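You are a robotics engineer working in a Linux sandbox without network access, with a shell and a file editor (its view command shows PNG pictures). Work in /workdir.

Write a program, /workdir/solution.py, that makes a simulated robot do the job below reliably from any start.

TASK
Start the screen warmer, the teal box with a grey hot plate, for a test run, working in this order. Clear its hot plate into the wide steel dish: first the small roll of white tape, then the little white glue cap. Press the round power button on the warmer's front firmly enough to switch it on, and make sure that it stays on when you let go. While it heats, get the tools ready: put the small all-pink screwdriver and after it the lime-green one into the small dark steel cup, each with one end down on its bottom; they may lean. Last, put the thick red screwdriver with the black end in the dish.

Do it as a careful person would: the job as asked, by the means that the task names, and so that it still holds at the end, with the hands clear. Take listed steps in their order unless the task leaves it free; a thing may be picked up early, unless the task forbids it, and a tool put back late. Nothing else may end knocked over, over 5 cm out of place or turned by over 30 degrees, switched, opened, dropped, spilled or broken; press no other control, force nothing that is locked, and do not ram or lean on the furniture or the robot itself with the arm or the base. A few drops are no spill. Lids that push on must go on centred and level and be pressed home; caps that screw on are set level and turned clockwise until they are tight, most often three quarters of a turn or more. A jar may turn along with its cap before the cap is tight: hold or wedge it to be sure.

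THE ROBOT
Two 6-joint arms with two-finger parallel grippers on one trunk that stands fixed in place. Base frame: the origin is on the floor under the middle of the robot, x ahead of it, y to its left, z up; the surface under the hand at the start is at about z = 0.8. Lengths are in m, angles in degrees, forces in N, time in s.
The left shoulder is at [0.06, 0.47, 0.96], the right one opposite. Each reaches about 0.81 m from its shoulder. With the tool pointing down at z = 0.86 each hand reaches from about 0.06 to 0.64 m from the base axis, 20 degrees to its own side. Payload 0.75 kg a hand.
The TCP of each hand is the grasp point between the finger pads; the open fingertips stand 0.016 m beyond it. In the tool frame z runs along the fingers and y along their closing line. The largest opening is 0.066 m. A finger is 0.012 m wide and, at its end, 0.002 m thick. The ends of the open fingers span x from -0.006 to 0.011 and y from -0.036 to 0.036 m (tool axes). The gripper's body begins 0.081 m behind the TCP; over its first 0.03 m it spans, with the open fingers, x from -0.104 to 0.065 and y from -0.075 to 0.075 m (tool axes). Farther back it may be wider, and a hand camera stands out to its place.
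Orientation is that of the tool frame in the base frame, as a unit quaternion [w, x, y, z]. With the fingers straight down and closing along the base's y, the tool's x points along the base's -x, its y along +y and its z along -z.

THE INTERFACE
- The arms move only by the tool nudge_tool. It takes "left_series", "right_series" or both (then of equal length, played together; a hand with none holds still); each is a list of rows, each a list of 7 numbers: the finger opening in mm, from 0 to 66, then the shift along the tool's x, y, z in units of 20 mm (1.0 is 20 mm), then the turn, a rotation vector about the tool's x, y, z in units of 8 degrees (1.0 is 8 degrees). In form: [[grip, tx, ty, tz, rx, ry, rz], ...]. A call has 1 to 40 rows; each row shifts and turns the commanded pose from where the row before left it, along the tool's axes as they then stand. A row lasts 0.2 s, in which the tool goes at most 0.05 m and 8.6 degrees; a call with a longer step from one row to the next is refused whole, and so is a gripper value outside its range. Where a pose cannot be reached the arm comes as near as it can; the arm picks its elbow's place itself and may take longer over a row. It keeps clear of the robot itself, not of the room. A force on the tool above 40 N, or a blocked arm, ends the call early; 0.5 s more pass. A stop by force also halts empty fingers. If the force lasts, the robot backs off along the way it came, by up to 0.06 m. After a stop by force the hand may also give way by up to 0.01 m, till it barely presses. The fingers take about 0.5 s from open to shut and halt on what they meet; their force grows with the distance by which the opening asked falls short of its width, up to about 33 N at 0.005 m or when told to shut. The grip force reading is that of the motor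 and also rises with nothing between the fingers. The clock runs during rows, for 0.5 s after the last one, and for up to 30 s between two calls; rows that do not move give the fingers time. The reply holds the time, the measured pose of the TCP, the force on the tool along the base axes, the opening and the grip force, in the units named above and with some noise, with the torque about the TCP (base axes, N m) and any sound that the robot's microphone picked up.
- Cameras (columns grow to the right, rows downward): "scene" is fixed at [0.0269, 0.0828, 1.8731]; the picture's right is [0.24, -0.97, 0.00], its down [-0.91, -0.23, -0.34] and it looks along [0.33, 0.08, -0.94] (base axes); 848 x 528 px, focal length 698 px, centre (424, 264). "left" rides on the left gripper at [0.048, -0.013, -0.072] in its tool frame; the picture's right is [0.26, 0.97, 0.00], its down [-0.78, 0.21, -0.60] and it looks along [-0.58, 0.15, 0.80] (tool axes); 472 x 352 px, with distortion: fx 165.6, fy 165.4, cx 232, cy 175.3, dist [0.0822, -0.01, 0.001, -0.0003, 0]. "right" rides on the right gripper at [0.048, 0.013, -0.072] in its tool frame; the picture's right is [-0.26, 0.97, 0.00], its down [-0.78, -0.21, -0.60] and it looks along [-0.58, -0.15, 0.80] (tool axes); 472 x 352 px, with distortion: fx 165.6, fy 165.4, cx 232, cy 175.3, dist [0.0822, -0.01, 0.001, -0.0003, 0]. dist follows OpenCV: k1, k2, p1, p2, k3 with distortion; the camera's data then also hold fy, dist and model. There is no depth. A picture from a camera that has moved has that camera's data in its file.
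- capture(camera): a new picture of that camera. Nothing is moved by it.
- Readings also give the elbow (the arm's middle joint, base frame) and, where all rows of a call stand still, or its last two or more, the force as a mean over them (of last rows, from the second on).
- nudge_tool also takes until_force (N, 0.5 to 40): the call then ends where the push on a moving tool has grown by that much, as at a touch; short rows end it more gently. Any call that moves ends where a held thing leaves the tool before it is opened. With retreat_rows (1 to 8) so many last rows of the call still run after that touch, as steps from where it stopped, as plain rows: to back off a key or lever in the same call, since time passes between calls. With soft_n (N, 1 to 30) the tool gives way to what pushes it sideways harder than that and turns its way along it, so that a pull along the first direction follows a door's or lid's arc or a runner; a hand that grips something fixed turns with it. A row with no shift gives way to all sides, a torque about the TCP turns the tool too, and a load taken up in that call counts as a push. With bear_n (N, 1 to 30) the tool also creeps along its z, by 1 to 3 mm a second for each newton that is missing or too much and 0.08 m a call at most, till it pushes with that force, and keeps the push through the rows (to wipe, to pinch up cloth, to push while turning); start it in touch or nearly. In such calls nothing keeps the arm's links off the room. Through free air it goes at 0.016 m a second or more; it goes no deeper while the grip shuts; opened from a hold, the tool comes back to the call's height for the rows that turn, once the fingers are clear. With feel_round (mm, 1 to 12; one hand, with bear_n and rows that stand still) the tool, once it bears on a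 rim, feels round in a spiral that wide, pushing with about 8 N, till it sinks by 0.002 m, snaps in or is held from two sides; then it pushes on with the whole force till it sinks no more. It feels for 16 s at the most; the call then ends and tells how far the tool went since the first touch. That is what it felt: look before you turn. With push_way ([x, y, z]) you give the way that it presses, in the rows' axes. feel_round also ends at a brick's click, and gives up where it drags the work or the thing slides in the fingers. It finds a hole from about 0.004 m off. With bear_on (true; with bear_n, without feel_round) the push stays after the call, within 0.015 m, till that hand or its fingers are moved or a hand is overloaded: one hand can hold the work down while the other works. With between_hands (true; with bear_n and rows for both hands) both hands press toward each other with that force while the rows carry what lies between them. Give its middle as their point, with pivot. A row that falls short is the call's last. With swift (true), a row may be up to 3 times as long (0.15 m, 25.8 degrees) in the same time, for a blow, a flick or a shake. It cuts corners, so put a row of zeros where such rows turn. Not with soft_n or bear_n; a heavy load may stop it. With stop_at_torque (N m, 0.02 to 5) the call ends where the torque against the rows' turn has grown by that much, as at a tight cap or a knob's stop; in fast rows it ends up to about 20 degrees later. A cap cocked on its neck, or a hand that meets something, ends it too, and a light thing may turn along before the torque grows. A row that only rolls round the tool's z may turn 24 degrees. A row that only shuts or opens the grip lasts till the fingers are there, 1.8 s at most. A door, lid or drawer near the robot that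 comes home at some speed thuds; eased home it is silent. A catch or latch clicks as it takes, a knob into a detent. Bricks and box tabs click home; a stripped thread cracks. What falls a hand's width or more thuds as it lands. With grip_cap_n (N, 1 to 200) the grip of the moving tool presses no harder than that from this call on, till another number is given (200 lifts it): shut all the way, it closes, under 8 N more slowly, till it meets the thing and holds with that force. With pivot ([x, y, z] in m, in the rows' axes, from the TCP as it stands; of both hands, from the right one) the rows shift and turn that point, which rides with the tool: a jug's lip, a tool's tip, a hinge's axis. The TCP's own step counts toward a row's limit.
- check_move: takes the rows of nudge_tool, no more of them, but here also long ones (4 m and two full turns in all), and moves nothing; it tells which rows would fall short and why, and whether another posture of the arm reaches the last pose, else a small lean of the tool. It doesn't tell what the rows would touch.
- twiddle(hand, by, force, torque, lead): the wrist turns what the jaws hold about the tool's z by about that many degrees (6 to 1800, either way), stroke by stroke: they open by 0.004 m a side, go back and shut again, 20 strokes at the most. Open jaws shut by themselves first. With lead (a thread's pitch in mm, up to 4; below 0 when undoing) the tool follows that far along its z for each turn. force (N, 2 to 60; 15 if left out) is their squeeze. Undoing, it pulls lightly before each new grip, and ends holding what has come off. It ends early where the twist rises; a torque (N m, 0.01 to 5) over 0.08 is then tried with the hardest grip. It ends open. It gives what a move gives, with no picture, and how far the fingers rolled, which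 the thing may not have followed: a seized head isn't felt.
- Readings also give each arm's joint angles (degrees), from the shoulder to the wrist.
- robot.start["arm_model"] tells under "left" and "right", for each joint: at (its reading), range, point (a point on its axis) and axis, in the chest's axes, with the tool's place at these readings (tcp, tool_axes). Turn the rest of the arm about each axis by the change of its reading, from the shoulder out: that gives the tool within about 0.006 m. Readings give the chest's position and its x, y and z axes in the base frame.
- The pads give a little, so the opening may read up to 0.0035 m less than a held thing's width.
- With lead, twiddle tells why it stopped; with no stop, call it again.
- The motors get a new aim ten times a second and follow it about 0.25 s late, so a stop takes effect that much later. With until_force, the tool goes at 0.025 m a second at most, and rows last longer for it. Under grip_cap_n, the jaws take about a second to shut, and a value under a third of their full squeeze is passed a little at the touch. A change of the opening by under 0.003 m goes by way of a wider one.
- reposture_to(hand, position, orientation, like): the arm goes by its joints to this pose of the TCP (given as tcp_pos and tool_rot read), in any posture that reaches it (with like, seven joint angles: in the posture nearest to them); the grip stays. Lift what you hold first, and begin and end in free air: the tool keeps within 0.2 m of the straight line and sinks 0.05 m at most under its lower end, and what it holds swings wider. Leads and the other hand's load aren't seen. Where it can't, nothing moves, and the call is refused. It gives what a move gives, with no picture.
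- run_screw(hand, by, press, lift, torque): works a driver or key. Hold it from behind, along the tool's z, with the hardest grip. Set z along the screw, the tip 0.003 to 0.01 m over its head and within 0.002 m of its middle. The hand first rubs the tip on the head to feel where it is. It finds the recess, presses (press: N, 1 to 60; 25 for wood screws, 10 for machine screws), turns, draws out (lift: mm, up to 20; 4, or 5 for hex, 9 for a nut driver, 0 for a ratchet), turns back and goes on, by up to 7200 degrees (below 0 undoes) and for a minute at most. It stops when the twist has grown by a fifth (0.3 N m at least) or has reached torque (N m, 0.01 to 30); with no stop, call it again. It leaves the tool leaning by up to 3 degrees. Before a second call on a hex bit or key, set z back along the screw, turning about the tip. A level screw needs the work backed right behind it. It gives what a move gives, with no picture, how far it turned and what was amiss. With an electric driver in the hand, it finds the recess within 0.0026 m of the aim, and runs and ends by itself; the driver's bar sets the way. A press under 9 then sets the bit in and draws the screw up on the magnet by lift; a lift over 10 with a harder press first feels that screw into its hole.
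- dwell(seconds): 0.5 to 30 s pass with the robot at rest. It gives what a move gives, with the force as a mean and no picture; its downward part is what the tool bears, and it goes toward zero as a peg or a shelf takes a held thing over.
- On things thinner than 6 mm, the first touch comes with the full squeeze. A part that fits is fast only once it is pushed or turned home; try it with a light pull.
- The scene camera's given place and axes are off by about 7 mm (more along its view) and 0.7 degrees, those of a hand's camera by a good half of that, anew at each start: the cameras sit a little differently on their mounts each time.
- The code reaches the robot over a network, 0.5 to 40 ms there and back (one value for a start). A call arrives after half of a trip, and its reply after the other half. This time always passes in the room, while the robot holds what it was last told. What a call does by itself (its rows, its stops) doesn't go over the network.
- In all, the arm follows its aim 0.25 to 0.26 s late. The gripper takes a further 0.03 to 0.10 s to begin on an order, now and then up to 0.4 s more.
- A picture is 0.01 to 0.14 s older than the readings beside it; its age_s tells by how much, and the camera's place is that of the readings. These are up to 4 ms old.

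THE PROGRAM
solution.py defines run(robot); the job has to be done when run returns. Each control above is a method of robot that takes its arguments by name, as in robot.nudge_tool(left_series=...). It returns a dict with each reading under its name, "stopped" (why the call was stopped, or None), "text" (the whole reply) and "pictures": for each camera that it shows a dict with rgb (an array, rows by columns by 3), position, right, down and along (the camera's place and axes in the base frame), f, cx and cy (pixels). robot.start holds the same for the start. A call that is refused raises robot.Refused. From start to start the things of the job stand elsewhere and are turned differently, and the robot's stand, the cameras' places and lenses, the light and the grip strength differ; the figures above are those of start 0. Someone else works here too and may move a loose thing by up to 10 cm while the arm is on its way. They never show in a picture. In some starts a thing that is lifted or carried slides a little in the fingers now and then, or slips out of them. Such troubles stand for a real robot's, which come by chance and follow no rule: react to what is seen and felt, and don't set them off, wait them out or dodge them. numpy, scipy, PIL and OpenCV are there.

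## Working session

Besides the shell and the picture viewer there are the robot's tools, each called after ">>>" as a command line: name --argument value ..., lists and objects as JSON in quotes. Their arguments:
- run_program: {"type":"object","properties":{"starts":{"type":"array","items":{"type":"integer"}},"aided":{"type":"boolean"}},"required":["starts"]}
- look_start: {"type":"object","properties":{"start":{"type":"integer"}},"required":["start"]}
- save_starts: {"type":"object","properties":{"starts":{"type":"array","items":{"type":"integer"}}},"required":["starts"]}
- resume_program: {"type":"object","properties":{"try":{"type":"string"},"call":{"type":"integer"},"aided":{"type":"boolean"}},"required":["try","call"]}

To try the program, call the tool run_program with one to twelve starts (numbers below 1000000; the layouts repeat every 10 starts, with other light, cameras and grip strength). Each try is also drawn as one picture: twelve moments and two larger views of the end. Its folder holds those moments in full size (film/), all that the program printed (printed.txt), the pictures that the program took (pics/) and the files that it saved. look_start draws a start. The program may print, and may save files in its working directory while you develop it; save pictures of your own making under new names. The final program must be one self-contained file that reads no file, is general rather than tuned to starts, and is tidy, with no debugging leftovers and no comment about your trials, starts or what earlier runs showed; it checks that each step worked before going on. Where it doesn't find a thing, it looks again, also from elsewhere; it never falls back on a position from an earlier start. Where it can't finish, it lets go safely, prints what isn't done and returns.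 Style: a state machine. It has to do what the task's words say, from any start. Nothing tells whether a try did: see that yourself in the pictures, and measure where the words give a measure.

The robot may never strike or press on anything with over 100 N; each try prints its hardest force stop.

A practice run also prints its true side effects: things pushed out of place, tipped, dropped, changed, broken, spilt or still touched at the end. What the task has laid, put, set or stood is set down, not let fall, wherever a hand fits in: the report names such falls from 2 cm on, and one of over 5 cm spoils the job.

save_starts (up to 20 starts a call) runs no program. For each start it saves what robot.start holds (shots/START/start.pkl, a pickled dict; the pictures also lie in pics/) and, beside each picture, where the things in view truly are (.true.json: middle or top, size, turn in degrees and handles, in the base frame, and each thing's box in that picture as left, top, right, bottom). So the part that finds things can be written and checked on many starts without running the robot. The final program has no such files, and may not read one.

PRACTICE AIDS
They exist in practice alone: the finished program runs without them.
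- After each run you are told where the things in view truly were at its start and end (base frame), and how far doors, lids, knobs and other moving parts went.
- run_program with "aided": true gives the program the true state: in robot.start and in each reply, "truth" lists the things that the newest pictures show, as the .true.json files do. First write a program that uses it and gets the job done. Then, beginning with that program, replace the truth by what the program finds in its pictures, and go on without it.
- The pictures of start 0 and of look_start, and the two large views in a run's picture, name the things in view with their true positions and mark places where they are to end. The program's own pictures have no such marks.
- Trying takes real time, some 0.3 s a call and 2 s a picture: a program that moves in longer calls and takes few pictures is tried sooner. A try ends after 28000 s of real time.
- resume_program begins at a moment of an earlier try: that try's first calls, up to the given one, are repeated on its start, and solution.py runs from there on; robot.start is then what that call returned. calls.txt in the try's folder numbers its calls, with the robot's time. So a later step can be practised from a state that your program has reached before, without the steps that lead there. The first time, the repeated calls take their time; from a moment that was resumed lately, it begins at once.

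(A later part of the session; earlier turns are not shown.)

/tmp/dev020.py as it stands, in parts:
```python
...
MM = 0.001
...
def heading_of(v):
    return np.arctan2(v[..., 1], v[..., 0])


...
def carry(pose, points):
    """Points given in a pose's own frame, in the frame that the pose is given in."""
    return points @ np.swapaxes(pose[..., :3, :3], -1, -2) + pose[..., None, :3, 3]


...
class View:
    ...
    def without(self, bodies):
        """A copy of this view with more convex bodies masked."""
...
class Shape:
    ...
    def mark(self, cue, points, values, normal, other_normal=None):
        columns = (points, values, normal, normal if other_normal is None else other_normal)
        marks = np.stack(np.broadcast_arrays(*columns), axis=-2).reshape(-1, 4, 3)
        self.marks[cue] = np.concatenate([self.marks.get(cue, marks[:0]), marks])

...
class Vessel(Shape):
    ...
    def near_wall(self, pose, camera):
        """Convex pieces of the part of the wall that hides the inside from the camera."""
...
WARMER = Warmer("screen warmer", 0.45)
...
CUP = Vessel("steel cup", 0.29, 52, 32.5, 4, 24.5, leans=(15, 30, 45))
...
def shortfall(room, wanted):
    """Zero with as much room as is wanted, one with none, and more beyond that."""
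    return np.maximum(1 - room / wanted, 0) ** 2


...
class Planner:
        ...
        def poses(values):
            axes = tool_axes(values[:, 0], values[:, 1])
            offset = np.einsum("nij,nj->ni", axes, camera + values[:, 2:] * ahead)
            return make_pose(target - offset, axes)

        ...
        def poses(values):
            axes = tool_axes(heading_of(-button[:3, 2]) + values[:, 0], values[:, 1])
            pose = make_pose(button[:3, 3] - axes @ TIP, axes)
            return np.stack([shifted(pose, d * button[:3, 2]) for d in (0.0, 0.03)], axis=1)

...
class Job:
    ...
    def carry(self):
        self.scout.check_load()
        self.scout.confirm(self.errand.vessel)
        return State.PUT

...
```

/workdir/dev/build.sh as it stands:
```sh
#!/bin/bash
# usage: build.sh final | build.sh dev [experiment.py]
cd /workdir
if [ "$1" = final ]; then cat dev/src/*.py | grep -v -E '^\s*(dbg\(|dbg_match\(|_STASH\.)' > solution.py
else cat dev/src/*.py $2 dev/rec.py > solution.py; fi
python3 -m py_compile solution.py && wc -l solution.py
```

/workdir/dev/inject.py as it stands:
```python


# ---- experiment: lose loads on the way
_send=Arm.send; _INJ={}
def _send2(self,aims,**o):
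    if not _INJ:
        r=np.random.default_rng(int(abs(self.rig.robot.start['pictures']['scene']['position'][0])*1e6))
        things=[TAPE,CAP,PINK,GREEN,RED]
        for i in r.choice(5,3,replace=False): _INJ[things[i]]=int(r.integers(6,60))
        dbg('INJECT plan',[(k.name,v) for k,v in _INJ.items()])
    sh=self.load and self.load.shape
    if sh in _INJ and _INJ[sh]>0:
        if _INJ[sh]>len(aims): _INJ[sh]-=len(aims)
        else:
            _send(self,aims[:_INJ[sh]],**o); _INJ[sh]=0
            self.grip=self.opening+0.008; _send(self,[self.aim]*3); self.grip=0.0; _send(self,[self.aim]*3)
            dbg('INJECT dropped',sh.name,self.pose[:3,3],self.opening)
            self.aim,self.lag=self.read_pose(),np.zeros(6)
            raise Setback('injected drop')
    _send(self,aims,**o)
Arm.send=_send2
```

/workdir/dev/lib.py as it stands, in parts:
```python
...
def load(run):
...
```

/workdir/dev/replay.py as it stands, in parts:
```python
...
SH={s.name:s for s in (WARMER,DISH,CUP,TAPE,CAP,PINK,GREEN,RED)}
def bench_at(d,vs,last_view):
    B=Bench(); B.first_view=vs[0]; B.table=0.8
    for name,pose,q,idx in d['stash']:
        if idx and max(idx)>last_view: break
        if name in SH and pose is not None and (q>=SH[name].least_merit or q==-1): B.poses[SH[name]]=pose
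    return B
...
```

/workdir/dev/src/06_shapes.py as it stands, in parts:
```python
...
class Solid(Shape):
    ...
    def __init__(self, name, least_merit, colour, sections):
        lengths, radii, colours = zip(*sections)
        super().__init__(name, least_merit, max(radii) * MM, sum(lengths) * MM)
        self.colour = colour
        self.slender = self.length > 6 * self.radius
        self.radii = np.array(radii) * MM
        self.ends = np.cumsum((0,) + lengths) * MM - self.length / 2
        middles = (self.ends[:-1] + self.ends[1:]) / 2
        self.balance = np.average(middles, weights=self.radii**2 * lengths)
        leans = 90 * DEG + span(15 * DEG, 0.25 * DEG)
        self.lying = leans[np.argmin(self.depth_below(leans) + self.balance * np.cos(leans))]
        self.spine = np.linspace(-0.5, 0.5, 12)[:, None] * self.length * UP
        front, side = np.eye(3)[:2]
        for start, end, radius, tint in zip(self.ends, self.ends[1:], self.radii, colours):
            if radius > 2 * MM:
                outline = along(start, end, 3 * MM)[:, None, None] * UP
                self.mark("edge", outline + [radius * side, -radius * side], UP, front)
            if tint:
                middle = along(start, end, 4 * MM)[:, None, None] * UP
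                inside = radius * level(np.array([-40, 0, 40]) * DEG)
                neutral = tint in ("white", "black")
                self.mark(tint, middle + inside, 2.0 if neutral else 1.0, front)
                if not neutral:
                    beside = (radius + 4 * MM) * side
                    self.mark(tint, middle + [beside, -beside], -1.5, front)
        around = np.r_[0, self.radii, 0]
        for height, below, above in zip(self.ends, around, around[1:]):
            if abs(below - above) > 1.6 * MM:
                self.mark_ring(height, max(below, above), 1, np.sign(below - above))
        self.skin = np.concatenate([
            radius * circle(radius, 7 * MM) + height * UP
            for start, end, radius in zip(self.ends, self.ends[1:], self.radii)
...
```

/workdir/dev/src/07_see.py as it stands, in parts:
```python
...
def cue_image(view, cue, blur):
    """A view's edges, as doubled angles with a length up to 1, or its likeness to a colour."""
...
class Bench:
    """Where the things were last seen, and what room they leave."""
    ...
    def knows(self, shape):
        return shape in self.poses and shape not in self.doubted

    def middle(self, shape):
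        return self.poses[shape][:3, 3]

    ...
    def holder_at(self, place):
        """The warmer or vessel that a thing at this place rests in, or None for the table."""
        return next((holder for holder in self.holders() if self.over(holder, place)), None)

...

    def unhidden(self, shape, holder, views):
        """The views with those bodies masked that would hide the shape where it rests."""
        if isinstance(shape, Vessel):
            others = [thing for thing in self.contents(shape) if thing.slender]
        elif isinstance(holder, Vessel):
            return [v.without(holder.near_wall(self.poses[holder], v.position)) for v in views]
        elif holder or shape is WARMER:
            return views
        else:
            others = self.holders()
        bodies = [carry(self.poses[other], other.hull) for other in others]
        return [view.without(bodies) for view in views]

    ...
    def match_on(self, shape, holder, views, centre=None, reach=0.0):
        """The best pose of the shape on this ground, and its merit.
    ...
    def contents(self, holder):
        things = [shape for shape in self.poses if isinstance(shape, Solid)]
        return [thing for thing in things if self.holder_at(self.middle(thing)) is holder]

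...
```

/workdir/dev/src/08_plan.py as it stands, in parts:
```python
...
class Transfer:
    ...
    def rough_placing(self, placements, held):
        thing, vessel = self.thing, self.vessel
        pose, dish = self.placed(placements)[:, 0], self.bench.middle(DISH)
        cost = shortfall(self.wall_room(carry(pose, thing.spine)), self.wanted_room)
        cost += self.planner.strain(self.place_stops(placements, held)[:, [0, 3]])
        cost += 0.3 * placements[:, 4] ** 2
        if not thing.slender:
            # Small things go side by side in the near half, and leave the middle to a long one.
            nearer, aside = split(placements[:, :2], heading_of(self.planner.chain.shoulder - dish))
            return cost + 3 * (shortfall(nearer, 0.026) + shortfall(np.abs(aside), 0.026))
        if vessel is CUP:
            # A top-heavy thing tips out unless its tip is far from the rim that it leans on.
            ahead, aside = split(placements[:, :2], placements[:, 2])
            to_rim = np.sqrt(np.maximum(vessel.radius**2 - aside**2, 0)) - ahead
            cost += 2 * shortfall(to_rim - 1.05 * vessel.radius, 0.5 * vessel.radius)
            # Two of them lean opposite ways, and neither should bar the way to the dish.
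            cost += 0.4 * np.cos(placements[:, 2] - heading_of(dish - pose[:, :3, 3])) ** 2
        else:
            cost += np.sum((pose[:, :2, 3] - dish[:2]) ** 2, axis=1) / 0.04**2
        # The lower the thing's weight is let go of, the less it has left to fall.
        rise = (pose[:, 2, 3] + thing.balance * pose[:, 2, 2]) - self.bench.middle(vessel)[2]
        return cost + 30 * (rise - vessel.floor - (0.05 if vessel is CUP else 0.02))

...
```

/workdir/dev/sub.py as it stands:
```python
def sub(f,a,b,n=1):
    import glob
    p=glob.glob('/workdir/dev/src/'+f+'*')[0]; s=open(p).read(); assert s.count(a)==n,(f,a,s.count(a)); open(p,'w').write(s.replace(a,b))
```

View /workdir/view/m.png

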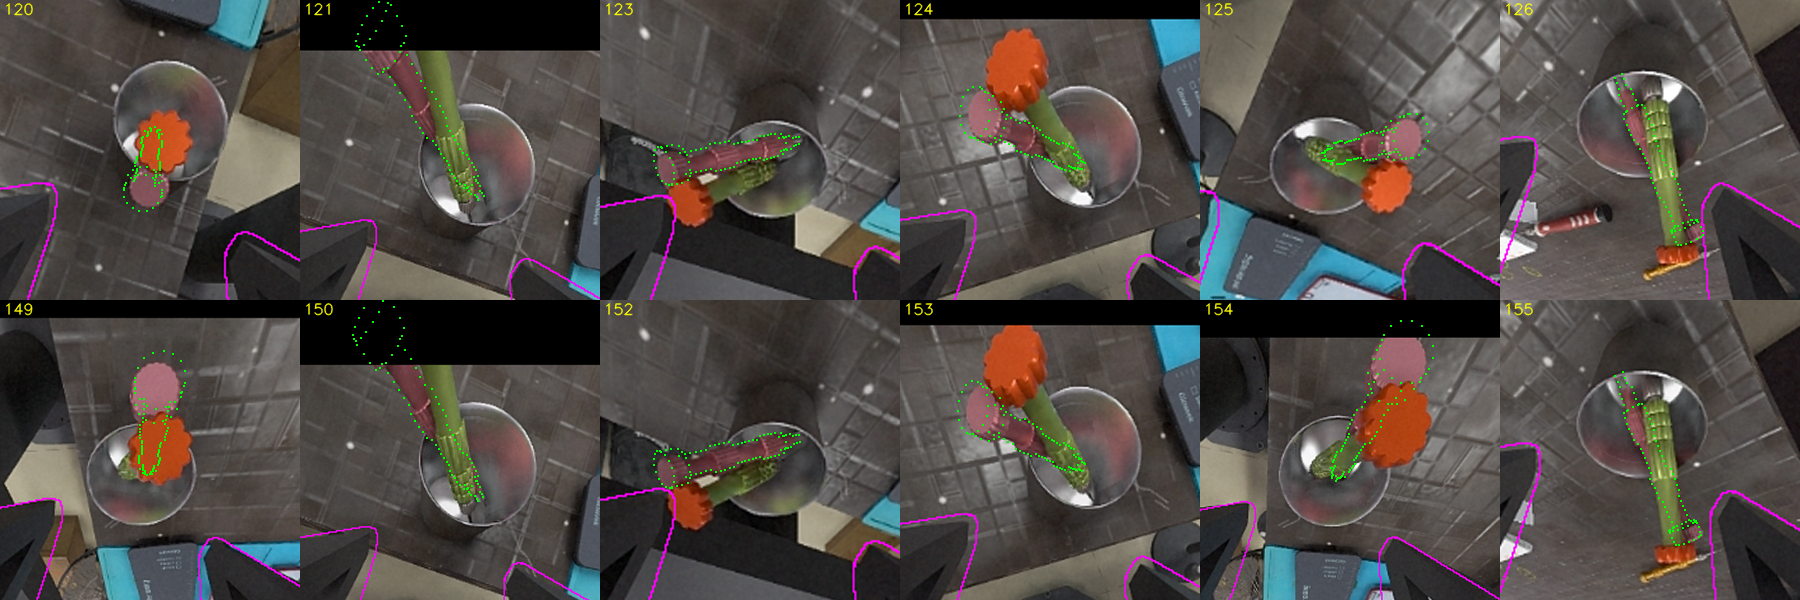

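```bash
cd /workdir && python3 - <<'E'
exec(open('dev/sub.py').read())
sub('07','''        if isinstance(shape, Vessel):
            others = [thing for thing in self.contents(shape) if thing.slender]
        elif isinstance(holder, Vessel):
            return [v.without(holder.near_wall(self.poses[holder], v.position)) for v in views]
        elif holder or shape is WARMER:
''','''        if isinstance(shape, Vessel):
            others = [thing for thing in self.contents(shape) if thing.slender]
        elif isinstance(holder, Vessel):
            views = [v.without(holder.near_wall(self.poses[holder], v.position)) for v in views]
            others = [t for t in self.contents(holder) if t.slender and self.knows(t)]
        elif holder or shape is WARMER:
''')
sub('07','''        bodies = [carry(self.poses[other], other.hull) for other in others]''','''        bodies = [carry(self.poses[other], other.hull) for other in others if other is not shape]''')
E
cat > dev/t18.py <<'E'
exec(open('/workdir/dev/replay.py').read())
import re
new=Bench.unhidden
def old(self,shape,holder,views):
    if isinstance(holder,Vessel) and not isinstance(shape,Vessel): return [v.without(holder.near_wall(self.poses[holder], v.position)) for v in views]
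    return new(self,shape,holder,views)
for run in sys.argv[1:]:
    d,vs,rig=load(run)
    # view sets of the last checks
    sets=[]
    for name,pose,q,idx in d['stash']:
        if name in ('pink screwdriver','lime-green screwdriver','tape roll','glue cap') and len(idx)>=2 and q>0 and all(vs[i].camera!='scene' for i in idx):
            B=bench_at(d,vs,max(idx)); h=B.holder_at(pose[:3,3])
            if isinstance(h,Vessel) and any(t.slender and t is not SH[name] for t in B.contents(h)): sets.append((name,idx,h))
    for name,idx,h in sets[:9]:
        B=bench_at(d,vs,max(idx)); V=[vs[i] for i in idx]; r=[]
        for f in (old,new):
            Bench.unhidden=f; r.append(B.match_on(SH[name],h,V,B.middle(h),h.radius))
        print(run,name[:5],idx,round(r[0][1],2),round(r[1][1],2),'' if r[0][0] is None or r[1][0] is None else ((r[0][0]-r[1][0])[:3,3]/MM).round())
E
python3 dev/t18.py 022_start250 022_start267 022_start262 020_start217 020_start249
```

```text
022_start250 lime- [92, 93, 95, 96] 0.12 0.15 [ 7. -2.  1.]
022_start250 lime- [92, 93, 95, 96, 98, 99] 0.08 0.05 [ 5. -3. -1.]
022_start250 lime- [92, 93, 95, 96, 98, 99, 100, 101] 0.06 0.05 [-2.  5. 11.]
022_start250 lime- [120, 121] 0.49 0.36 [-0. -1. -2.]
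022_start250 pink  [120, 121, 123, 124] 0.22 0.06 [ 16.  28. -11.]
022_start250 pink  [120, 121, 123, 124, 125, 126] 0.25 0.08 [ 17.  29. -13.]
022_start250 tape  [146, 147] 0.53 0.53 [0. 0. 0.]
022_start250 glue  [146, 147] 0.52 0.52 [0. 0. 0.]
022_start250 pink  [149, 150] 0.2 0.09 [14. 47.  1.]
022_start267 pink  [97, 98] 0.51 0.57 [-0.  1.  1.]
022_start267 lime- [97, 98] 0.51 0.45 [-11. -12.   2.]
022_start267 tape  [121, 122] 0.53 0.53 [0. 0. 0.]
022_start267 glue  [121, 122] 0.53 0.53 [0. 0. 0.]
022_start267 pink  [124, 125] 0.51 0.38 [5. 5. 5.]
022_start267 lime- [124, 125] 0.46 0.5 [ 2.  2. -0.]
022_start262 pink  [105, 106] 0.53 0.58 [-1.  2.  6.]
022_start262 lime- [105, 106] 0.35 0.54 [-3. -3.  8.]
022_start262 tape  [119, 120] 0.57 0.57 [0. 0. 0.]
022_start262 glue  [119, 120] 0.52 0.52 [-0. -0. -0.]
022_start262 pink  [122, 123] 0.51 0.52 [-4. -4. -3.]
022_start262 lime- [122, 123] 0.49 0.5 [0. 1. 1.]
020_start217 pink  [76, 77] 0.48 0.43 [ 1. -3. -6.]
020_start217 lime- [76, 77] 0.51 0.44 [-0.  1.  1.]
020_start217 tape  [90, 91] 0.54 0.54 [0. 0. 0.]
020_start217 glue  [90, 91] 0.55 0.55 [ 0.  0. -0.]
020_start217 pink  [93, 94] 0.5 0.51 [-0. -4. -5.]
020_start217 lime- [93, 94] 0.47 0.46 [0. 1. 0.]
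020_start249 pink  [76, 77] 0.42 0.51 [10.  7.  5.]
020_start249 lime- [76, 77] 0.49 0.54 [-1. -2.  3.]
020_start249 tape  [90, 91] 0.6 0.6 [0. 0. 0.]
020_start249 glue  [90, 91] 0.54 0.54 [0. 0. 0.]
020_start249 pink  [93, 94] 0.45 0.55 [6. 6. 7.]
020_start249 lime- [93, 94] 0.49 0.48 [-0.  1. -1.]
```

```bash
cd /workdir && python3 - <<'E'
exec(open('dev/sub.py').read())
sub('07','''            views = [v.without(holder.near_wall(self.poses[holder], v.position)) for v in views]
            others = [t for t in self.contents(holder) if t.slender and self.knows(t)]
''','''            return [v.without(holder.near_wall(self.poses[holder], v.position)) for v in views]
''')
sub('07',''' for other in others if other is not shape]''',''' for other in others]''')
E
cat > dev/t18.py <<'E'
exec(open('/workdir/dev/replay.py').read())
old=Bench.unhidden
def mk(k):
  def new(self,shape,holder,views):
    out=old(self,shape,holder,views)
    if isinstance(holder,Vessel) and not isinstance(shape,Vessel):
        cues={c for t in self.contents(holder) if t.slender and t is not shape for c in t.marks}-{'edge','white','black'}
        for v,o in zip(views,out):
            for c in cues:
                m=(cue_image(v,c,1)>0.5).astype(np.uint8)
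                m=cv2.morphologyEx(m,cv2.MORPH_CLOSE,np.ones((5,5),np.uint8))
                if k<0: m=cv2.erode(m,np.ones((3,3),np.uint8))
                if k>0: m=cv2.dilate(m,np.ones((3,3),np.uint8))
                o.clear[m>0]=0
    return out
  return new
for run in sys.argv[1:]:
    d,vs,rig=load(run)
    sets=[]
    for name,pose,q,idx in d['stash']:
        if name in ('pink screwdriver','lime-green screwdriver') and len(idx)>=2 and q>0 and all(vs[i].camera!='scene' for i in idx):
            B=bench_at(d,vs,max(idx)); h=B.holder_at(pose[:3,3])
            if isinstance(h,Vessel) and any(t.slender and t is not SH[name] for t in B.contents(h)): sets.append((name,idx,h))
    for name,idx,h in sets[:12]:
        B=bench_at(d,vs,max(idx)); V=[vs[i] for i in idx]; r=[]
        for f in (old,mk(-1),mk(0),mk(1)):
            Bench.unhidden=f; r.append(B.match_on(SH[name],h,V,B.middle(h),h.radius))
        print(run,name[:5],idx,[round(x[1],2) for x in r],*[((r[0][0]-x[0])[:3,3]/MM).round() for x in r[1:] if x[0] is not None])
E
python3 dev/t18.py 022_start250 022_start267 022_start262 020_start217 020_start249 | sed 's/np.float64//g'
```

```text
022_start250 lime- [92, 93, 95, 96] [(0.12), (0.08), (0.08), (0.08)] [  9. -12.   2.] [ 10. -12.   1.] [  7. -12.  -2.]
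022_start250 lime- [92, 93, 95, 96, 98, 99] [(0.08), (0.07), (0.08), (0.1)] [ 3. -3. -1.] [ 3. -1.  0.] [1. 0. 1.]
022_start250 lime- [92, 93, 95, 96, 98, 99, 100, 101] [(0.06), (0.05), (0.05), (0.07)] [ 3. -9.  2.] [ 2. -9.  3.] [-0.  1.  0.]
022_start250 lime- [120, 121] [(0.49), (0.5), (0.49), (0.5)] [ 1. -0. -1.] [-0. -1. -1.] [-0. -1. -2.]
022_start250 pink  [120, 121, 123, 124] [(0.22), (0.36), (0.38), (0.4)] [ 0. -0. -0.] [ 0.  0. -0.] [-0.  0. -0.]
022_start250 pink  [120, 121, 123, 124, 125, 126] [(0.25), (0.39), (0.41), (0.45)] [0. 0. 0.] [ 0.  0. -0.] [ 0.  0. -0.]
022_start250 pink  [149, 150] [(0.2), (0.3), (0.26), (0.19)] [-5. -4. -1.] [-6. -4. -0.] [-8. -8. -0.]
022_start250 lime- [149, 150] [(0.63), (0.63), (0.63), (0.64)] [0. 0. 1.] [ 0. -0. -1.] [0. 0. 1.]
022_start250 pink  [149, 150, 152, 153] [(0.17), (0.29), (0.31), (0.33)] [-4.  1. -4.] [-4.  1. -3.] [-4.  1. -3.]
022_start250 pink  [149, 150, 152, 153, 154, 155] [(0.19), (0.32), (0.34), (0.37)] [0. 1. 1.] [-0.  1.  1.] [0. 1. 1.]
022_start267 pink  [97, 98] [(0.51), (0.54), (0.55), (0.57)] [10. 12.  6.] [ 9. 11.  4.] [ 9. 11.  4.]
022_start267 lime- [97, 98] [(0.51), (0.5), (0.56), (0.59)] [-0. -0. -0.] [-2. -1.  2.] [-3. -2.  1.]
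022_start267 pink  [124, 125] [(0.51), (0.52), (0.52), (0.49)] [-0.  1. -0.] [ 1.  0. -1.] [8. 7. 2.]
022_start267 lime- [124, 125] [(0.46), (0.41), (0.45), (0.48)] [ 2.  2. -2.] [-0. -1. -3.] [-0. -1. -3.]
022_start262 pink  [105, 106] [(0.53), (0.55), (0.56), (0.57)] [-2.  2.  6.] [-2.  2.  6.] [-2.  2.  7.]
022_start262 lime- [105, 106] [(0.35), (0.35), (0.34), (0.34)] [-0.  0.  0.] [-0.  0.  0.] [ 0. -0.  0.]
022_start262 pink  [122, 123] [(0.51), (0.54), (0.55), (0.56)] [ 0.  0. -0.] [0. 0. 0.] [0. 0. 0.]
022_start262 lime- [122, 123] [(0.49), (0.48), (0.49), (0.34)] [-0. -0. -0.] [ 1.  1. -1.] [ 2.  3. -6.]
020_start217 pink  [76, 77] [(0.48), (0.52), (0.52), (0.53)] [ 0. -0.  0.] [0. 0. 1.] [0. 0. 0.]
020_start217 lime- [76, 77] [(0.51), (0.51), (0.52), (0.52)] [-0. -0. -0.] [ 0. -0. -0.] [-0. -0.  0.]
020_start217 pink  [93, 94] [(0.5), (0.54), (0.56), (0.56)] [ 0.  0. -1.] [ 1.  0. -1.] [ 0. -0. -1.]
020_start217 lime- [93, 94] [(0.47), (0.48), (0.48), (0.48)] [-0. -1.  1.] [-0.  0. -0.] [-0.  0.  0.]
020_start249 pink  [76, 77] [(0.42), (0.4), (0.41), (0.42)] [-1.  0.  1.] [ 5. -2. -6.] [ 2. -1. -0.]
020_start249 lime- [76, 77] [(0.49), (0.49), (0.5), (0.5)] [-0. -0.  0.] [-0. -0.  0.] [-0. -0.  0.]
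020_start249 pink  [93, 94] [(0.45), (0.45), (0.45), (0.45)] [0. 0. 0.] [-0. -0.  0.] [-0. -0.  0.]
020_start249 lime- [93, 94] [(0.49), (0.5), (0.5), (0.5)] [-0.  0. -0.] [-0.  0.  0.] [-0. -1.  1.]
```

```bash
cd /workdir && python3 - <<'E'
exec(open('dev/sub.py').read())
sub('07','''            return [v.without(holder.near_wall(self.poses[holder], v.position)) for v in views]
''','''            return [self.into(holder, shape, view) for view in views]
''')
sub('07','''    def unhidden(self, shape, holder, views):''','''    def into(self, vessel, thing, view):
        """The view with the vessel's near wall masked, and the colours of the thing's neighbours."""
        clear = view.without(vessel.near_wall(self.poses[vessel], view.position))
        for other in set(self.contents(vessel)) - {thing}:
            for tint in other.tints:
                clear.clear[cue_image(view, tint, 2) > 0.4] = 0
        return clear

    def unhidden(self, shape, holder, views):''')
sub('06','''        self.colour = colour
        self.slender''','''        self.colour = colour
        self.tints = set(colours) - {None, "white", "black"}
        self.slender''')
sub('06','''                neutral = tint in ("white", "black")
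                self.mark(tint, middle + inside, 2.0 if neutral else 1.0, front)
                if not neutral:
''','''                self.mark(tint, middle + inside, 1.0 if tint in self.tints else 2.0, front)
                if tint in self.tints:
''')
sub('08','''            cost += 0.4 * np.cos(placements[:, 2] - heading_of(dish - pose[:, :3, 3])) ** 2
''','''            cost += 0.4 * np.cos(placements[:, 2] - heading_of(dish - pose[:, :3, 3])) ** 2
            for other in set(self.bench.contents(CUP)) - {thing}:
                other_way = heading_of(self.bench.poses[other][:3, 2])
                cost += 0.6 * shortfall(1 - np.cos(placements[:, 2] - other_way), 1.5)
''')
E
sed -i 's/for f in (old,mk(-1),mk(0),mk(1)):/for f in (old,):/' dev/t18.py; python3 dev/t18.py 022_start250 022_start262 | sed 's/np.float64//g'; cat dev/t11.py; cat dev/cups.py; python3 dev/cups.py 020; python3 dev/cups.py 022
```

```text
022_start250 lime- [92, 93, 95, 96] [(0.08)]
022_start250 lime- [92, 93, 95, 96, 98, 99] [(0.09)]
022_start250 lime- [92, 93, 95, 96, 98, 99, 100, 101] [(0.04)]
022_start250 lime- [120, 121] [(0.5)]
022_start250 pink  [120, 121, 123, 124] [(0.39)]
022_start250 pink  [120, 121, 123, 124, 125, 126] [(0.43)]
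022_start250 pink  [149, 150] [(0.28)]
022_start250 lime- [149, 150] [(0.63)]
022_start250 pink  [149, 150, 152, 153] [(0.31)]
022_start250 pink  [149, 150, 152, 153, 154, 155] [(0.35)]
022_start262 pink  [105, 106] [(0.57)]
022_start262 lime- [105, 106] [(0.33)]
022_start262 pink  [122, 123] [(0.55)]
022_start262 lime- [122, 123] [(0.49)]
exec(open('/workdir/dev/replay.py').read())
import multiprocessing as mp
d,vs,rig=load('017_start203')
WANT=[None]
def HEAD(h,thing): return 3*(1-np.cos(h-WANT[0]))*(thing is PINK) if WANT[0] is not None else 0*h
def best(B,th,side,ve=CUP):
    Ts=[Transfer(Planner(rig.arms[side],B),th,ve,f) for f in (0,1)]; c=[T.plan() for T in Ts]; return Ts[np.argmin(c)],min(c)
def say(T,c):
    x,y,h,l,r=T.placement; u=level(h)[:2]; tools,_=T.grasp_poses(T.grasp[None]); held=T.held(tools,T.grasp[None])[0]; st=T.stops(held)
    sk=carry(T.placed(T.placement[None])[0],T.thing.skin); ap=T.bench.distance(sk,T.planner.others(T.thing,CUP)).min()
    return f'{c:.2f} h{h/DEG:4.0f} l{l/DEG:.0f} b{-(x*u[0]+y*u[1])/MM:.0f} c{(-x*u[1]+y*u[0])/MM:3.0f} ga{T.grasp[1]/DEG:3.0f} ap{ap/MM:.0f} room{T.planner.room(st,T.opening(RELEASE_GAP),T.thing).min()/MM:.0f}'
def rest(B,th,h): return resting(th,(B.middle(CUP)-0.022*level(h)+CUP.floor*UP)[None],h,41*DEG)[0]
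def one(a):
    st,h=a; WANT[0]=None if h is None else h*DEG
    B=Bench(); B.poses=nominal(st); del B.poses[BUTTON]
    for th,p in ((TAPE,(0.575,-0.013)),(CAP,(0.599,0.01))): B.poses[th]=make_pose((*p,0.814+th.length/2),np.eye(3))
    T,c=best(B,PINK,'right'); o=f'{st} pink '+say(T,c); B.poses[PINK]=rest(B,PINK,T.placement[2])
    T,c=best(B,GREEN,'left'); o+=' | green '+say(T,c); B.poses[GREEN]=rest(B,GREEN,T.placement[2])
    if 'red' in sys.argv: T,c=best(B,RED,'left',DISH); o+=f' | red {c:.2f}'
    return o
if __name__=='__main__':
    for o in mp.Pool(2).imap(one,eval(sys.argv[1])): print(o,flush=True)
# usage: cups.py RUNGLOB ; planned and true poses of the screwdrivers as they are let go in the cup
import re,glob,sys,pickle,os,numpy as np
for d in sorted(glob.glob(f'/workdir/runs/{sys.argv[1]}*')):
    if not os.path.exists(d+'/dbg.txt'): continue
    try: log=pickle.load(open(d+'/log.pkl','rb'))
    except Exception: continue
    who=None; plan=None; out=[]
    for l in open(d+'/dbg.txt'):
        m=re.search(r'===== (\w+) (\w+)',l)
        if m: st,who=m.groups()
        if 'replan' in l: plan=list(map(float,re.findall(r'-?\d+\.\d*',l.split('replan')[1])))
        if ' touch ' in l and st=='PUT' and who in('pink','lime'):
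            n=int(l[1:].split()[0]); c,x,y,h,lean,roll=plan; u=np.array([np.cos(np.radians(h)),np.sin(np.radians(h))]); v=np.array([-u[1],u[0]])
            s=f'{who} {c:.1f} h{h:.0f} l{lean:.0f} back{-(x*u[0]+y*u[1]):.0f} c{x*v[0]+y*v[1]:.0f}'
            def tr(name,i):
                for j in range(i,0,-1):
                    for t in log['calls'][j-1][2].get('truth',[]):
                        if t['name']==name: return t
            name={'pink':'pink screwdriver','lime':'green screwdriver'}[who]; t=tr(name,n)
            if t:
                cup=np.array(tr('steel rinse cup',n)['centre']); h=np.radians(t['yaw']); le=np.radians(180-t['tilt']); u=np.array([np.cos(h),np.sin(h)]); v=np.array([-u[1],u[0]])
                p=(np.array(t['centre'])-cup)[:2]*1000-55*np.sin(le)*u; e=tr(name,min(n+8,len(log['calls'])))
                s+=f' (true l{np.degrees(le):.0f} b{-p@u:.0f} c{p@v:.0f} > z{e["centre"][2]:.3f})'
            out.append(s)
    print(d.split('/')[-1][:3]+d.split('start')[-1].rjust(4),' | '.join(out))
020 217 pink 0.3 h63 l38 back19 c0 (true l37 b17 c-1 > z0.842) | lime 0.5 h-116 l36 back17 c-9 (true l35 b17 c-7 > z0.846)
020 218 pink 0.3 h43 l37 back18 c-4 (true l37 b18 c-3 > z0.842) | lime 0.5 h-118 l36 back17 c-8 (true l37 b18 c-9 > z0.846)
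020 240 pink 0.3 h72 l38 back19 c-0 (true l38 b18 c-6 > z0.842) | lime 0.6 h-99 l35 back16 c-10 (true l35 b16 c-9 > z0.845)
020 242 pink 0.3 h60 l38 back19 c0 (true l38 b21 c-2 > z0.843) | lime 0.5 h-122 l36 back17 c8 (true l36 b20 c9 > z0.845)
020 244 pink 0.3 h65 l38 back18 c-2 (true l38 b21 c-9 > z0.842) | lime 0.6 h-118 l35 back16 c-10 (true l36 b15 c-5 > z0.846)
020 249 pink 0.2 h51 l38 back19 c1 (true l38 b20 c2 > z0.842) | lime 0.5 h-107 l35 back17 c-9 (true l35 b20 c-7 > z0.845)
022 250 pink 0.3 h72 l38 back19 c-1 (true l38 b20 c-4 > z0.842) | lime 0.5 h-126 l36 back17 c8 (true l36 b80 c0 > z0.830) | lime 0.8 h68 l19 back18 c5 (true l21 b19 c7 > z0.850)
022 262 pink 0.3 h48 l38 back19 c1 (true l38 b19 c3 > z0.842) | lime 0.6 h-107 l35 back17 c-9 (true l36 b19 c-6 > z0.846)
022 264 pink 0.3 h61 l38 back19 c-1 (true l38 b20 c-4 > z0.842) | lime 0.6 h-105 l35 back16 c-9 (true l33 b50 c-45 > z0.807) | lime 0.7 h-121 l34 back16 c10 (true l33 b18 c6 > z0.846)
022 267 pink 0.3 h62 l38 back19 c1 (true l38 b21 c-3 > z0.842) | lime 0.8 h51 l12 back17 c7 (true l12 b18 c4 > z0.845)
```

```bash
cd /workdir && bash dev/build.sh dev dev/inject.py
```

```text
2437 solution.py
```

>>> run_program --starts '[270,271,273,275,276]' --aided true

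```text
start 270: the program ran to its end; ended at 1625 s after 716 calls; force stops 2, the hardest at 40 N; side effects: green driver on the floor; green driver was dropped, not set down; picture: runs/023_start270/film.png
truly, at the start (base frame, m): tape roll middle [0.425, 0.58, 0.891], turned -90.0 degrees; steel parts dish middle [0.595, -0.019, 0.821], turned -90.0 degrees; glue cap middle [0.355, 0.58, 0.895], turned -90.0 degrees; screen warmer key middle [0.313, 0.57, 0.837], slid to -0.0 (shut 0.0, open 0.002); pink screwdriver middle [0.498, -0.232, 0.806], turned 83.0 degrees; steel rinse cup middle [0.31, 0.096, 0.826], turned -158.0 degrees; green screwdriver middle [0.383, 0.239, 0.807], turned -144.0 degrees; red screwdriver middle [0.499, 0.163, 0.808], turned -104.0 degrees; screen film middle [0.344, -0.078, 0.811], turned -172.0 degrees; opened phone middle [0.344, -0.075, 0.807], turned 8.0 degrees; green swivel cap middle [0.336, 0.204, 0.81], turned to 0.0 degrees (shut 0.0, open 360.0); speaker mesh middle [0.323, -0.188, 0.803], turned -142.0 degrees; silicone repair mat middle [0.378, -0.163, 0.802], turned -90.0 degrees; phone back cover middle [0.48, -0.077, 0.808], turned 94.0 degrees; red swivel cap middle [0.43, 0.18, 0.809], turned to -0.0 degrees (shut 0.0, open 360.0); sim tray middle [0.471, -0.164, 0.803], turned -100.0 degrees
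truly, at the end (base frame, m): tape roll middle [0.587, 0.003, 0.821], turned 135.0 degrees; steel parts dish middle [0.593, -0.018, 0.821], turned -93.0 degrees; glue cap middle [0.561, -0.018, 0.825], turned -61.0 degrees; pink screwdriver middle [0.316, 0.108, 0.843], turned 92.0 degrees; steel rinse cup middle [0.31, 0.096, 0.826], turned -158.0 degrees; red screwdriver middle [0.499, 0.163, 0.808], turned -104.0 degrees; bottle cap middle [0.36, -0.494, 0.98], turned -152.0 degrees; screen warmer middle [0.39, 0.65, 0.842], turned -90.0 degrees; alcohol bottle middle [0.36, -0.494, 0.893], turned -152.0 degrees; main board middle [0.35, -0.83, 0.801], turned -78.0 degrees; screen warmer cord middle [0.366, 0.912, 0.81]; red lead middle [0.476, -0.598, 0.805]; pliers middle [0.349, -0.958, 0.808], turned -10.0 degrees; black wrapper middle [0.437, -0.499, 0.8], its own corners [[0.398, -0.48, 0.8], [0.409, -0.534, 0.8], [0.476, -0.518, 0.8], [0.465, -0.465, 0.801]], 100% lying open
truly, parts that move: screen warmer key slides from 0 (shut) to 2 (open) mm: -0 at the start, -0 to 1.5 on the way, -0 at the end; green swivel cap turns from 0 (shut) to 360 (open) degrees: 0 at the start, 0 to 1.4 on the way, 1.4 at the end; red swivel cap turns from 0 (shut) to 360 (open) degrees: -0 at the start, -0 to -0 on the way, -0 at the end; gold swivel cap turns from 0 (shut) to 360 (open) degrees: 0.1 at the start, 0.1 to 0.1 on the way, 0.1 at the end; broad tweezer leg turns from 0 (shut) to 4 (open) degrees: -0 at the start, -0 to -0 on the way, -0 at the end; fine tweezer leg turns from 0 (shut) to 6 (open) degrees: -0 at the start, -0 to -0 on the way, -0 at the end; pink swivel cap turns from 0 (shut) to 360 (open) degrees: -0 at the start, -2.8 to -0 on the way, -2.8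 at the end; battery starter key slides from 0 (shut) to 2 (open) mm: -0 at the start, -0 to -0 on the way, -0 at the end
Setback while trying to put the tape roll in the dish: the right arm stopped in row 3 (right hand): the force on the tool passed its limit at 40 N (the readings are from after the stop); the commanded pose is now the measured one
Setback while trying to put the tape roll in the dish: injected drop
Setback while trying to put the glue cap in the dish: injected drop
Setback while trying to put the glue cap in the dish: the left arm stopped in row 3 (left hand): the force on the tool passed its limit at 40 N (the readings are from after the stop); the commanded pose is now the measured one
Setback while trying to put the lime-green screwdriver in the cup: injected drop
Setback while trying to put the lime-green screwdriver in the cup: the lime-green screwdriver is not to be seen
Setback while trying to put the lime-green screwdriver in the cup: the lime-green screwdriver is not to be seen
Setback while trying to put the lime-green screwdriver in the cup: the lime-green screwdriver is not to be seen
Setback while trying to put the lime-green screwdriver in the cup: the lime-green screwdriver is not to be seen
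Setback while trying to put the lime-green screwdriver in the cup: the lime-green screwdriver is not to be seen
Setback while trying to put the lime-green screwdriver in the cup: the lime-green screwdriver is not to be seen
Setback while trying to put the lime-green screwdriver in the cup: the lime-green screwdriver is not to be seen
Setback while trying to put the lime-green screwdriver in the cup: the lime-green screwdriver is not to be seen
Setback while trying to put the lime-green screwdriver in the cup: the lime-green screwdriver is not to be seen
Not done: put the lime-green screwdriver in the cup; put the red screwdriver in the dish.

start 271: the program ran to its end; ended at 2431 s after 995 calls; force stops 0; side effects: rinse cup tipped; rinse cup was pushed out of place; picture: runs/023_start271/film.png
truly, at the start (base frame, m): tape roll middle [0.425, 0.58, 0.891], turned -90.0 degrees; steel parts dish middle [0.595, -0.019, 0.821], turned -90.0 degrees; glue cap middle [0.355, 0.58, 0.895], turned -90.0 degrees; screen warmer key middle [0.313, 0.57, 0.837], slid to -0.0 (shut 0.0, open 0.002); pink screwdriver middle [0.498, -0.232, 0.806], turned 83.0 degrees; steel rinse cup middle [0.426, 0.064, 0.826], turned 59.0 degrees; green screwdriver middle [0.383, 0.239, 0.807], turned -144.0 degrees; red screwdriver middle [0.499, 0.163, 0.808], turned -104.0 degrees; screen film middle [0.344, -0.078, 0.811], turned -172.0 degrees; opened phone middle [0.344, -0.075, 0.807], turned 8.0 degrees; gold screwdriver middle [0.431, 0.33, 0.806], turned 11.0 degrees; green swivel cap middle [0.336, 0.204, 0.81], turned to 0.0 degrees (shut 0.0, open 360.0); speaker mesh middle [0.323, -0.188, 0.803], turned -142.0 degrees; silicone repair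 mat middle [0.378, -0.163, 0.802], turned -90.0 degrees; phone back cover middle [0.48, -0.077, 0.808], turned 94.0 degrees; red swivel cap middle [0.43, 0.18, 0.809], turned to -0.0 degrees (shut 0.0, open 360.0)
truly, at the end (base frame, m): tape roll middle [0.574, -0.011, 0.821], turned 115.0 degrees; steel parts dish middle [0.594, -0.019, 0.821], turned -89.0 degrees; glue cap middle [0.606, 0.015, 0.819], turned 19.0 degrees; pink screwdriver middle [0.498, -0.038, 0.817], turned -166.0 degrees; steel rinse cup middle [0.483, -0.009, 0.833], turned 4.0 degrees; green screwdriver middle [0.481, -0.045, 0.817], turned 176.0 degrees; red screwdriver middle [0.621, -0.014, 0.835], turned -31.0 degrees; bottle cap middle [0.36, -0.494, 0.98], turned -152.0 degrees; screen warmer middle [0.391, 0.65, 0.842], turned -90.0 degrees; alcohol bottle middle [0.36, -0.494, 0.893], turned -152.0 degrees; main board middle [0.35, -0.83, 0.801], turned -78.0 degrees; screen warmer cord middle [0.366, 0.913, 0.81]; pliers middle [0.349, -0.958, 0.808], turned -10.0 degrees; red lead middle [0.476, -0.598, 0.805]; black wrapper middle [0.437, -0.499, 0.8], its own corners [[0.398, -0.48, 0.8], [0.409, -0.534, 0.8], [0.476, -0.518, 0.8], [0.465, -0.465, 0.801]], 100% lying open
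truly, parts that move: screen warmer key slides from 0 (shut) to 2 (open) mm: -0 at the start, -0 to 1.5 on the way, -0 at the end; green swivel cap turns from 0 (shut) to 360 (open) degrees: 0 at the start, -2.4 to 0 on the way, -0.2 at the end; red swivel cap turns from 0 (shut) to 360 (open) degrees: -0 at the start, -0 to 97.7 on the way, 93.4 at the end; gold swivel cap turns from 0 (shut) to 360 (open) degrees: 0.1 at the start, 0.1 to 0.1 on the way, 0.1 at the end; broad tweezer leg turns from 0 (shut) to 4 (open) degrees: -0 at the start, -0 to -0 on the way, -0 at the end; fine tweezer leg turns from 0 (shut) to 6 (open) degrees: -0 at the start, -0 to -0 on the way, -0 at the end; pink swivel cap turns from 0 (shut) to 360 (open) degrees: -0 at the start, -8.8 to -0 on the way, -8.8 at the end; battery starter key slides from 0 (shut) to 2 (open) mm: -0 at the start, -0 to -0 on the way, -0 at the end
Setback while trying to put the glue cap in the dish: injected drop
Setback while trying to put the lime-green screwdriver in the cup: injected drop
Setback while trying to put the red screwdriver in the dish: injected drop
Setback while trying to put the red screwdriver in the dish: the steel cup is not to be seen
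Setback while trying to put the red screwdriver in the dish: the steel cup is not to be seen
Setback while trying to put the red screwdriver in the dish: the steel cup is not to be seen
Setback while trying to put the red screwdriver in the dish: the steel cup is not to be seen
Setback while trying to put the red screwdriver in the dish: the steel cup is not to be seen
Setback while trying to put the red screwdriver in the dish: the steel cup is not to be seen
Setback while trying to put the red screwdriver in the dish: the steel cup is not to be seen
Setback while trying to put the red screwdriver in the dish: the steel cup is not to be seen
Setback while trying to put the red screwdriver in the dish: the steel cup is not to be seen
The job is done.

start 273: the program ran to its end; ended at 1056 s after 446 calls; force stops 0; side effects: none; picture: runs/023_start273/film.png
truly, at the start (base frame, m): tape roll middle [0.425, 0.58, 0.891], turned -90.0 degrees; steel parts dish middle [0.595, -0.019, 0.821], turned -90.0 degrees; glue cap middle [0.355, 0.58, 0.895], turned -90.0 degrees; screen warmer key middle [0.313, 0.57, 0.837], slid to -0.0 (shut 0.0, open 0.002); pink screwdriver middle [0.498, -0.232, 0.806], turned 83.0 degrees; steel rinse cup middle [0.374, 0.125, 0.826], turned 124.0 degrees; green screwdriver middle [0.383, 0.239, 0.807], turned -144.0 degrees; red screwdriver middle [0.499, 0.164, 0.808], turned -104.0 degrees; bottle cap middle [0.36, -0.494, 0.98], turned -152.0 degrees; alcohol bottle middle [0.36, -0.494, 0.893], turned -152.0 degrees; microfibre cloth middle [0.438, -0.424, 0.805], its own corners [[0.376, -0.418, 0.803], [0.391, -0.463, 0.804], [0.496, -0.44, 0.806], [0.473, -0.374, 0.803]], 44% lying open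; black wrapper middle [0.437, -0.499, 0.8], its own corners [[0.399, -0.48, 0.8], [0.409, -0.534, 0.8], [0.476, -0.518, 0.8], [0.465, -0.465, 0.801]], 100% lying open; camera module middle [0.475, -0.449, 0.806], turned -115.0 degrees; broad tweezer leg middle [0.362, -0.365, 0.81], turned to -0.0 degrees (shut 0.0, open 4.0); old battery middle [0.49, -0.432, 0.802], turned -124.0 degrees; broad tweezers middle [0.36, -0.367, 0.806], turned -125.0 degrees
truly, at the end (base frame, m): tape roll middle [0.577, -0.014, 0.821], turned -77.0 degrees; steel parts dish middle [0.595, -0.019, 0.821], turned -90.0 degrees; glue cap middle [0.606, 0.018, 0.819], turned -136.0 degrees; screen warmer key middle [0.313, 0.57, 0.837], slid to -0.0 (shut 0.0, open 0.002); pink screwdriver middle [0.385, 0.134, 0.843], turned 21.0 degrees; steel rinse cup middle [0.374, 0.125, 0.826], turned 124.0 degrees; green screwdriver middle [0.362, 0.116, 0.846], turned -116.0 degrees; red screwdriver middle [0.624, -0.001, 0.839], turned 137.0 degrees; alcohol bottle middle [0.36, -0.494, 0.893], turned -152.0 degrees; screen warmer middle [0.39, 0.65, 0.842], turned -90.0 degrees; main board middle [0.35, -0.83, 0.801], turned -78.0 degrees; screen warmer cord middle [0.366, 0.913, 0.81]; red lead middle [0.476, -0.598, 0.805]; black wrapper middle [0.437, -0.499, 0.8], its own corners [[0.399, -0.48, 0.8], [0.409, -0.534, 0.8], [0.476, -0.518, 0.8], [0.465, -0.465, 0.801]], 100% lying open; pliers middle [0.35, -0.958, 0.808], turned -10.0 degrees
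truly, parts that move: screen warmer key slides from 0 (shut) to 2 (open) mm: -0 at the start, -0 to 1.5 on the way, -0 at the end; broad tweezer leg turns from 0 (shut) to 4 (open) degrees: -0 at the start, -0 to -0 on the way, -0 at the end; green swivel cap turns from 0 (shut) to 360 (open) degrees: 0 at the start, -0.5 to 1 on the way, 1 at the end; red swivel cap turns from 0 (shut) to 360 (open) degrees: -0 at the start, -0 to 3.8 on the way, 1.8 at the end; gold swivel cap turns from 0 (shut) to 360 (open) degrees: 0.1 at the start, 0.1 to 0.1 on the way, 0.1 at the end; fine tweezer leg turns from 0 (shut) to 6 (open) degrees: -0 at the start, -0 to -0 on the way, -0 at the end; pink swivel cap turns from 0 (shut) to 360 (open) degrees: -0 at the start, -0 to 1.1 on the way, 1 at the end; battery starter key slides from 0 (shut) to 2 (open) mm: -0 at the start, -0 to -0 on the way, -0 at the end
Setback while trying to put the glue cap in the dish: injected drop
Setback while trying to put the lime-green screwdriver in the cup: injected drop
Setback while trying to put the red screwdriver in the dish: injected drop
Setback while trying to put the red screwdriver in the dish: the power button is not to be seen
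The job is done.

start 275: the program ran to its end; ended at 868 s after 382 calls; force stops 0; side effects: red driver was dropped, not set down; red screwdriver was let fall 7 cm into its place; picture: runs/023_start275/film.png
truly, at the start (base frame, m): tape roll middle [0.425, 0.58, 0.891], turned -90.0 degrees; steel parts dish middle [0.595, -0.019, 0.821], turned -90.0 degrees; glue cap middle [0.355, 0.58, 0.895], turned -90.0 degrees; screen warmer key middle [0.313, 0.57, 0.837], slid to -0.0 (shut 0.0, open 0.002); pink screwdriver middle [0.498, -0.232, 0.806], turned 83.0 degrees; steel rinse cup middle [0.336, 0.101, 0.826], turned -19.0 degrees; green screwdriver middle [0.383, 0.239, 0.807], turned -144.0 degrees; red screwdriver middle [0.499, 0.164, 0.808], turned -104.0 degrees; bottle cap middle [0.36, -0.494, 0.98], turned -152.0 degrees; alcohol bottle middle [0.36, -0.494, 0.893], turned -152.0 degrees; microfibre cloth middle [0.438, -0.424, 0.805], its own corners [[0.376, -0.418, 0.803], [0.391, -0.463, 0.804], [0.496, -0.44, 0.806], [0.473, -0.374, 0.803]], 44% lying open; black wrapper middle [0.437, -0.499, 0.8], its own corners [[0.399, -0.48, 0.8], [0.409, -0.534, 0.8], [0.476, -0.518, 0.8], [0.465, -0.465, 0.801]], 100% lying open; camera module middle [0.475, -0.449, 0.806], turned -115.0 degrees; broad tweezer leg middle [0.362, -0.365, 0.81], turned to -0.0 degrees (shut 0.0, open 4.0); old battery middle [0.49, -0.432, 0.802], turned -124.0 degrees; broad tweezers middle [0.36, -0.367, 0.806], turned -125.0 degrees
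truly, at the end (base frame, m): tape roll middle [0.577, 0.023, 0.821], turned -44.0 degrees; steel parts dish middle [0.595, -0.019, 0.821], turned -90.0 degrees; screen warmer key middle [0.313, 0.57, 0.837], slid to -0.0 (shut 0.0, open 0.002); pink screwdriver middle [0.343, 0.108, 0.842], turned 122.0 degrees; steel rinse cup middle [0.336, 0.1, 0.826], turned -19.0 degrees; green screwdriver middle [0.322, 0.09, 0.847], turned -136.0 degrees; red screwdriver middle [0.602, 0.008, 0.835], turned -168.0 degrees; screen warmer middle [0.39, 0.65, 0.842], turned -90.0 degrees; main board middle [0.35, -0.83, 0.801], turned -78.0 degrees; screen warmer cord middle [0.366, 0.913, 0.81]; red lead middle [0.476, -0.598, 0.805]; pliers middle [0.35, -0.958, 0.808], turned -10.0 degrees
truly, parts that move: screen warmer key slides from 0 (shut) to 2 (open) mm: -0 at the start, -0 to 1.5 on the way, -0 at the end; broad tweezer leg turns from 0 (shut) to 4 (open) degrees: -0 at the start, -0 to -0 on the way, -0 at the end; fine tweezer leg turns from 0 (shut) to 6 (open) degrees: -0 at the start, -0 to -0 on the way, -0 at the end; pink swivel cap turns from 0 (shut) to 360 (open) degrees: -0 at the start, -0 to 0.5 on the way, 0.5 at the end; gold swivel cap turns from 0 (shut) to 360 (open) degrees: 0.1 at the start, 0.1 to 0.1 on the way, 0.1 at the end; battery starter key slides from 0 (shut) to 2 (open) mm: -0 at the start, -0 to -0 on the way, -0 at the end; cover glass slides from 0 (shut) to 6 (open) mm: 0 at the start, 0 to 0 on the way, 0 at the end; uv glue lamp key slides from 0 (shut) to 2 (open) mm: -0 at the start, -0 to -0 on the way, -0 at the end
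Setback while trying to put the glue cap in the dish: injected drop
Setback while trying to switch the warmer on: the warmer did not stay on
Setback while trying to put the pink screwdriver in the cup: injected drop
Setback while trying to put the red screwdriver in the dish: injected drop
The job is done.

start 276: the program ran to its end; ended at 839 s after 365 calls; force stops 0; side effects: none; picture: runs/023_start276/film.png
truly, at the start (base frame, m): tape roll middle [0.425, 0.58, 0.891], turned -90.0 degrees; steel parts dish middle [0.595, -0.019, 0.821], turned -90.0 degrees; glue cap middle [0.355, 0.58, 0.895], turned -90.0 degrees; screen warmer key middle [0.313, 0.57, 0.837], slid to -0.0 (shut 0.0, open 0.002); pink screwdriver middle [0.498, -0.232, 0.806], turned 83.0 degrees; steel rinse cup middle [0.336, 0.089, 0.826], turned -140.0 degrees; green screwdriver middle [0.383, 0.239, 0.807], turned -144.0 degrees; red screwdriver middle [0.499, 0.164, 0.808], turned -104.0 degrees; screen film middle [0.344, -0.078, 0.811], turned -172.0 degrees; opened phone middle [0.344, -0.075, 0.807], turned 8.0 degrees; green swivel cap middle [0.335, 0.204, 0.81], turned to 0.0 degrees (shut 0.0, open 360.0); red swivel cap middle [0.43, 0.18, 0.809], turned to -0.0 degrees (shut 0.0, open 360.0); speaker mesh middle [0.323, -0.188, 0.803], turned -142.0 degrees; silicone repair mat middle [0.378, -0.163, 0.802], turned -90.0 degrees; phone back cover middle [0.48, -0.077, 0.808], turned 94.0 degrees; gauze sleeve middle [0.527, 0.113, 0.8], its own corners [[0.487, 0.131, 0.801], [0.529, 0.068, 0.801], [0.568, 0.094, 0.8], [0.526, 0.157, 0.801]], 100% lying open
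truly, at the end (base frame, m): tape roll middle [0.591, -0.045, 0.821], turned 110.0 degrees; steel parts dish middle [0.595, -0.019, 0.821], turned -90.0 degrees; glue cap middle [0.571, -0.018, 0.825], turned 23.0 degrees; screen warmer key middle [0.314, 0.57, 0.837], slid to -0.0 (shut 0.0, open 0.002); pink screwdriver middle [0.34, 0.102, 0.842], turned 69.0 degrees; steel rinse cup middle [0.336, 0.089, 0.826], turned -140.0 degrees; green screwdriver middle [0.339, 0.073, 0.846], turned -102.0 degrees; red screwdriver middle [0.612, -0.022, 0.835], turned -114.0 degrees; bottle cap middle [0.36, -0.494, 0.98], turned -152.0 degrees; screen warmer middle [0.39, 0.65, 0.842], turned -90.0 degrees; alcohol bottle middle [0.36, -0.494, 0.893], turned -152.0 degrees; main board middle [0.35, -0.83, 0.801], turned -78.0 degrees; screen warmer cord middle [0.366, 0.913, 0.81]; pliers middle [0.35, -0.958, 0.808], turned -10.0 degrees; red lead middle [0.476, -0.598, 0.805]; black wrapper middle [0.437, -0.499, 0.8], its own corners [[0.399, -0.48, 0.8], [0.409, -0.534, 0.8], [0.476, -0.518, 0.8], [0.465, -0.465, 0.801]], 100% lying open
truly, parts that move: screen warmer key slides from 0 (shut) to 2 (open) mm: -0 at the start, -0 to 1.5 on the way, -0 at the end; green swivel cap turns from 0 (shut) to 360 (open) degrees: 0 at the start, -0.2 to 2.1 on the way, 0 at the end; red swivel cap turns from 0 (shut) to 360 (open) degrees: -0 at the start, -0.7 to 5.8 on the way, 5.8 at the end; gold swivel cap turns from 0 (shut) to 360 (open) degrees: 0.1 at the start, 0.1 to 0.1 on the way, 0.1 at the end; broad tweezer leg turns from 0 (shut) to 4 (open) degrees: -0 at the start, -0 to -0 on the way, -0 at the end; fine tweezer leg turns from 0 (shut) to 6 (open) degrees: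 -0 at the start, -0 to -0 on the way, -0 at the end; pink swivel cap turns from 0 (shut) to 360 (open) degrees: -0 at the start, -3.4 to -0 on the way, -3.4 at the end; battery starter key slides from 0 (shut) to 2 (open) mm: -0 at the start, -0 to -0 on the way, -0 at the end
Setback while trying to put the tape roll in the dish: injected drop
Setback while trying to put the glue cap in the dish: injected drop
Setback while trying to put the lime-green screwdriver in the cup: injected drop
The job is done.
```

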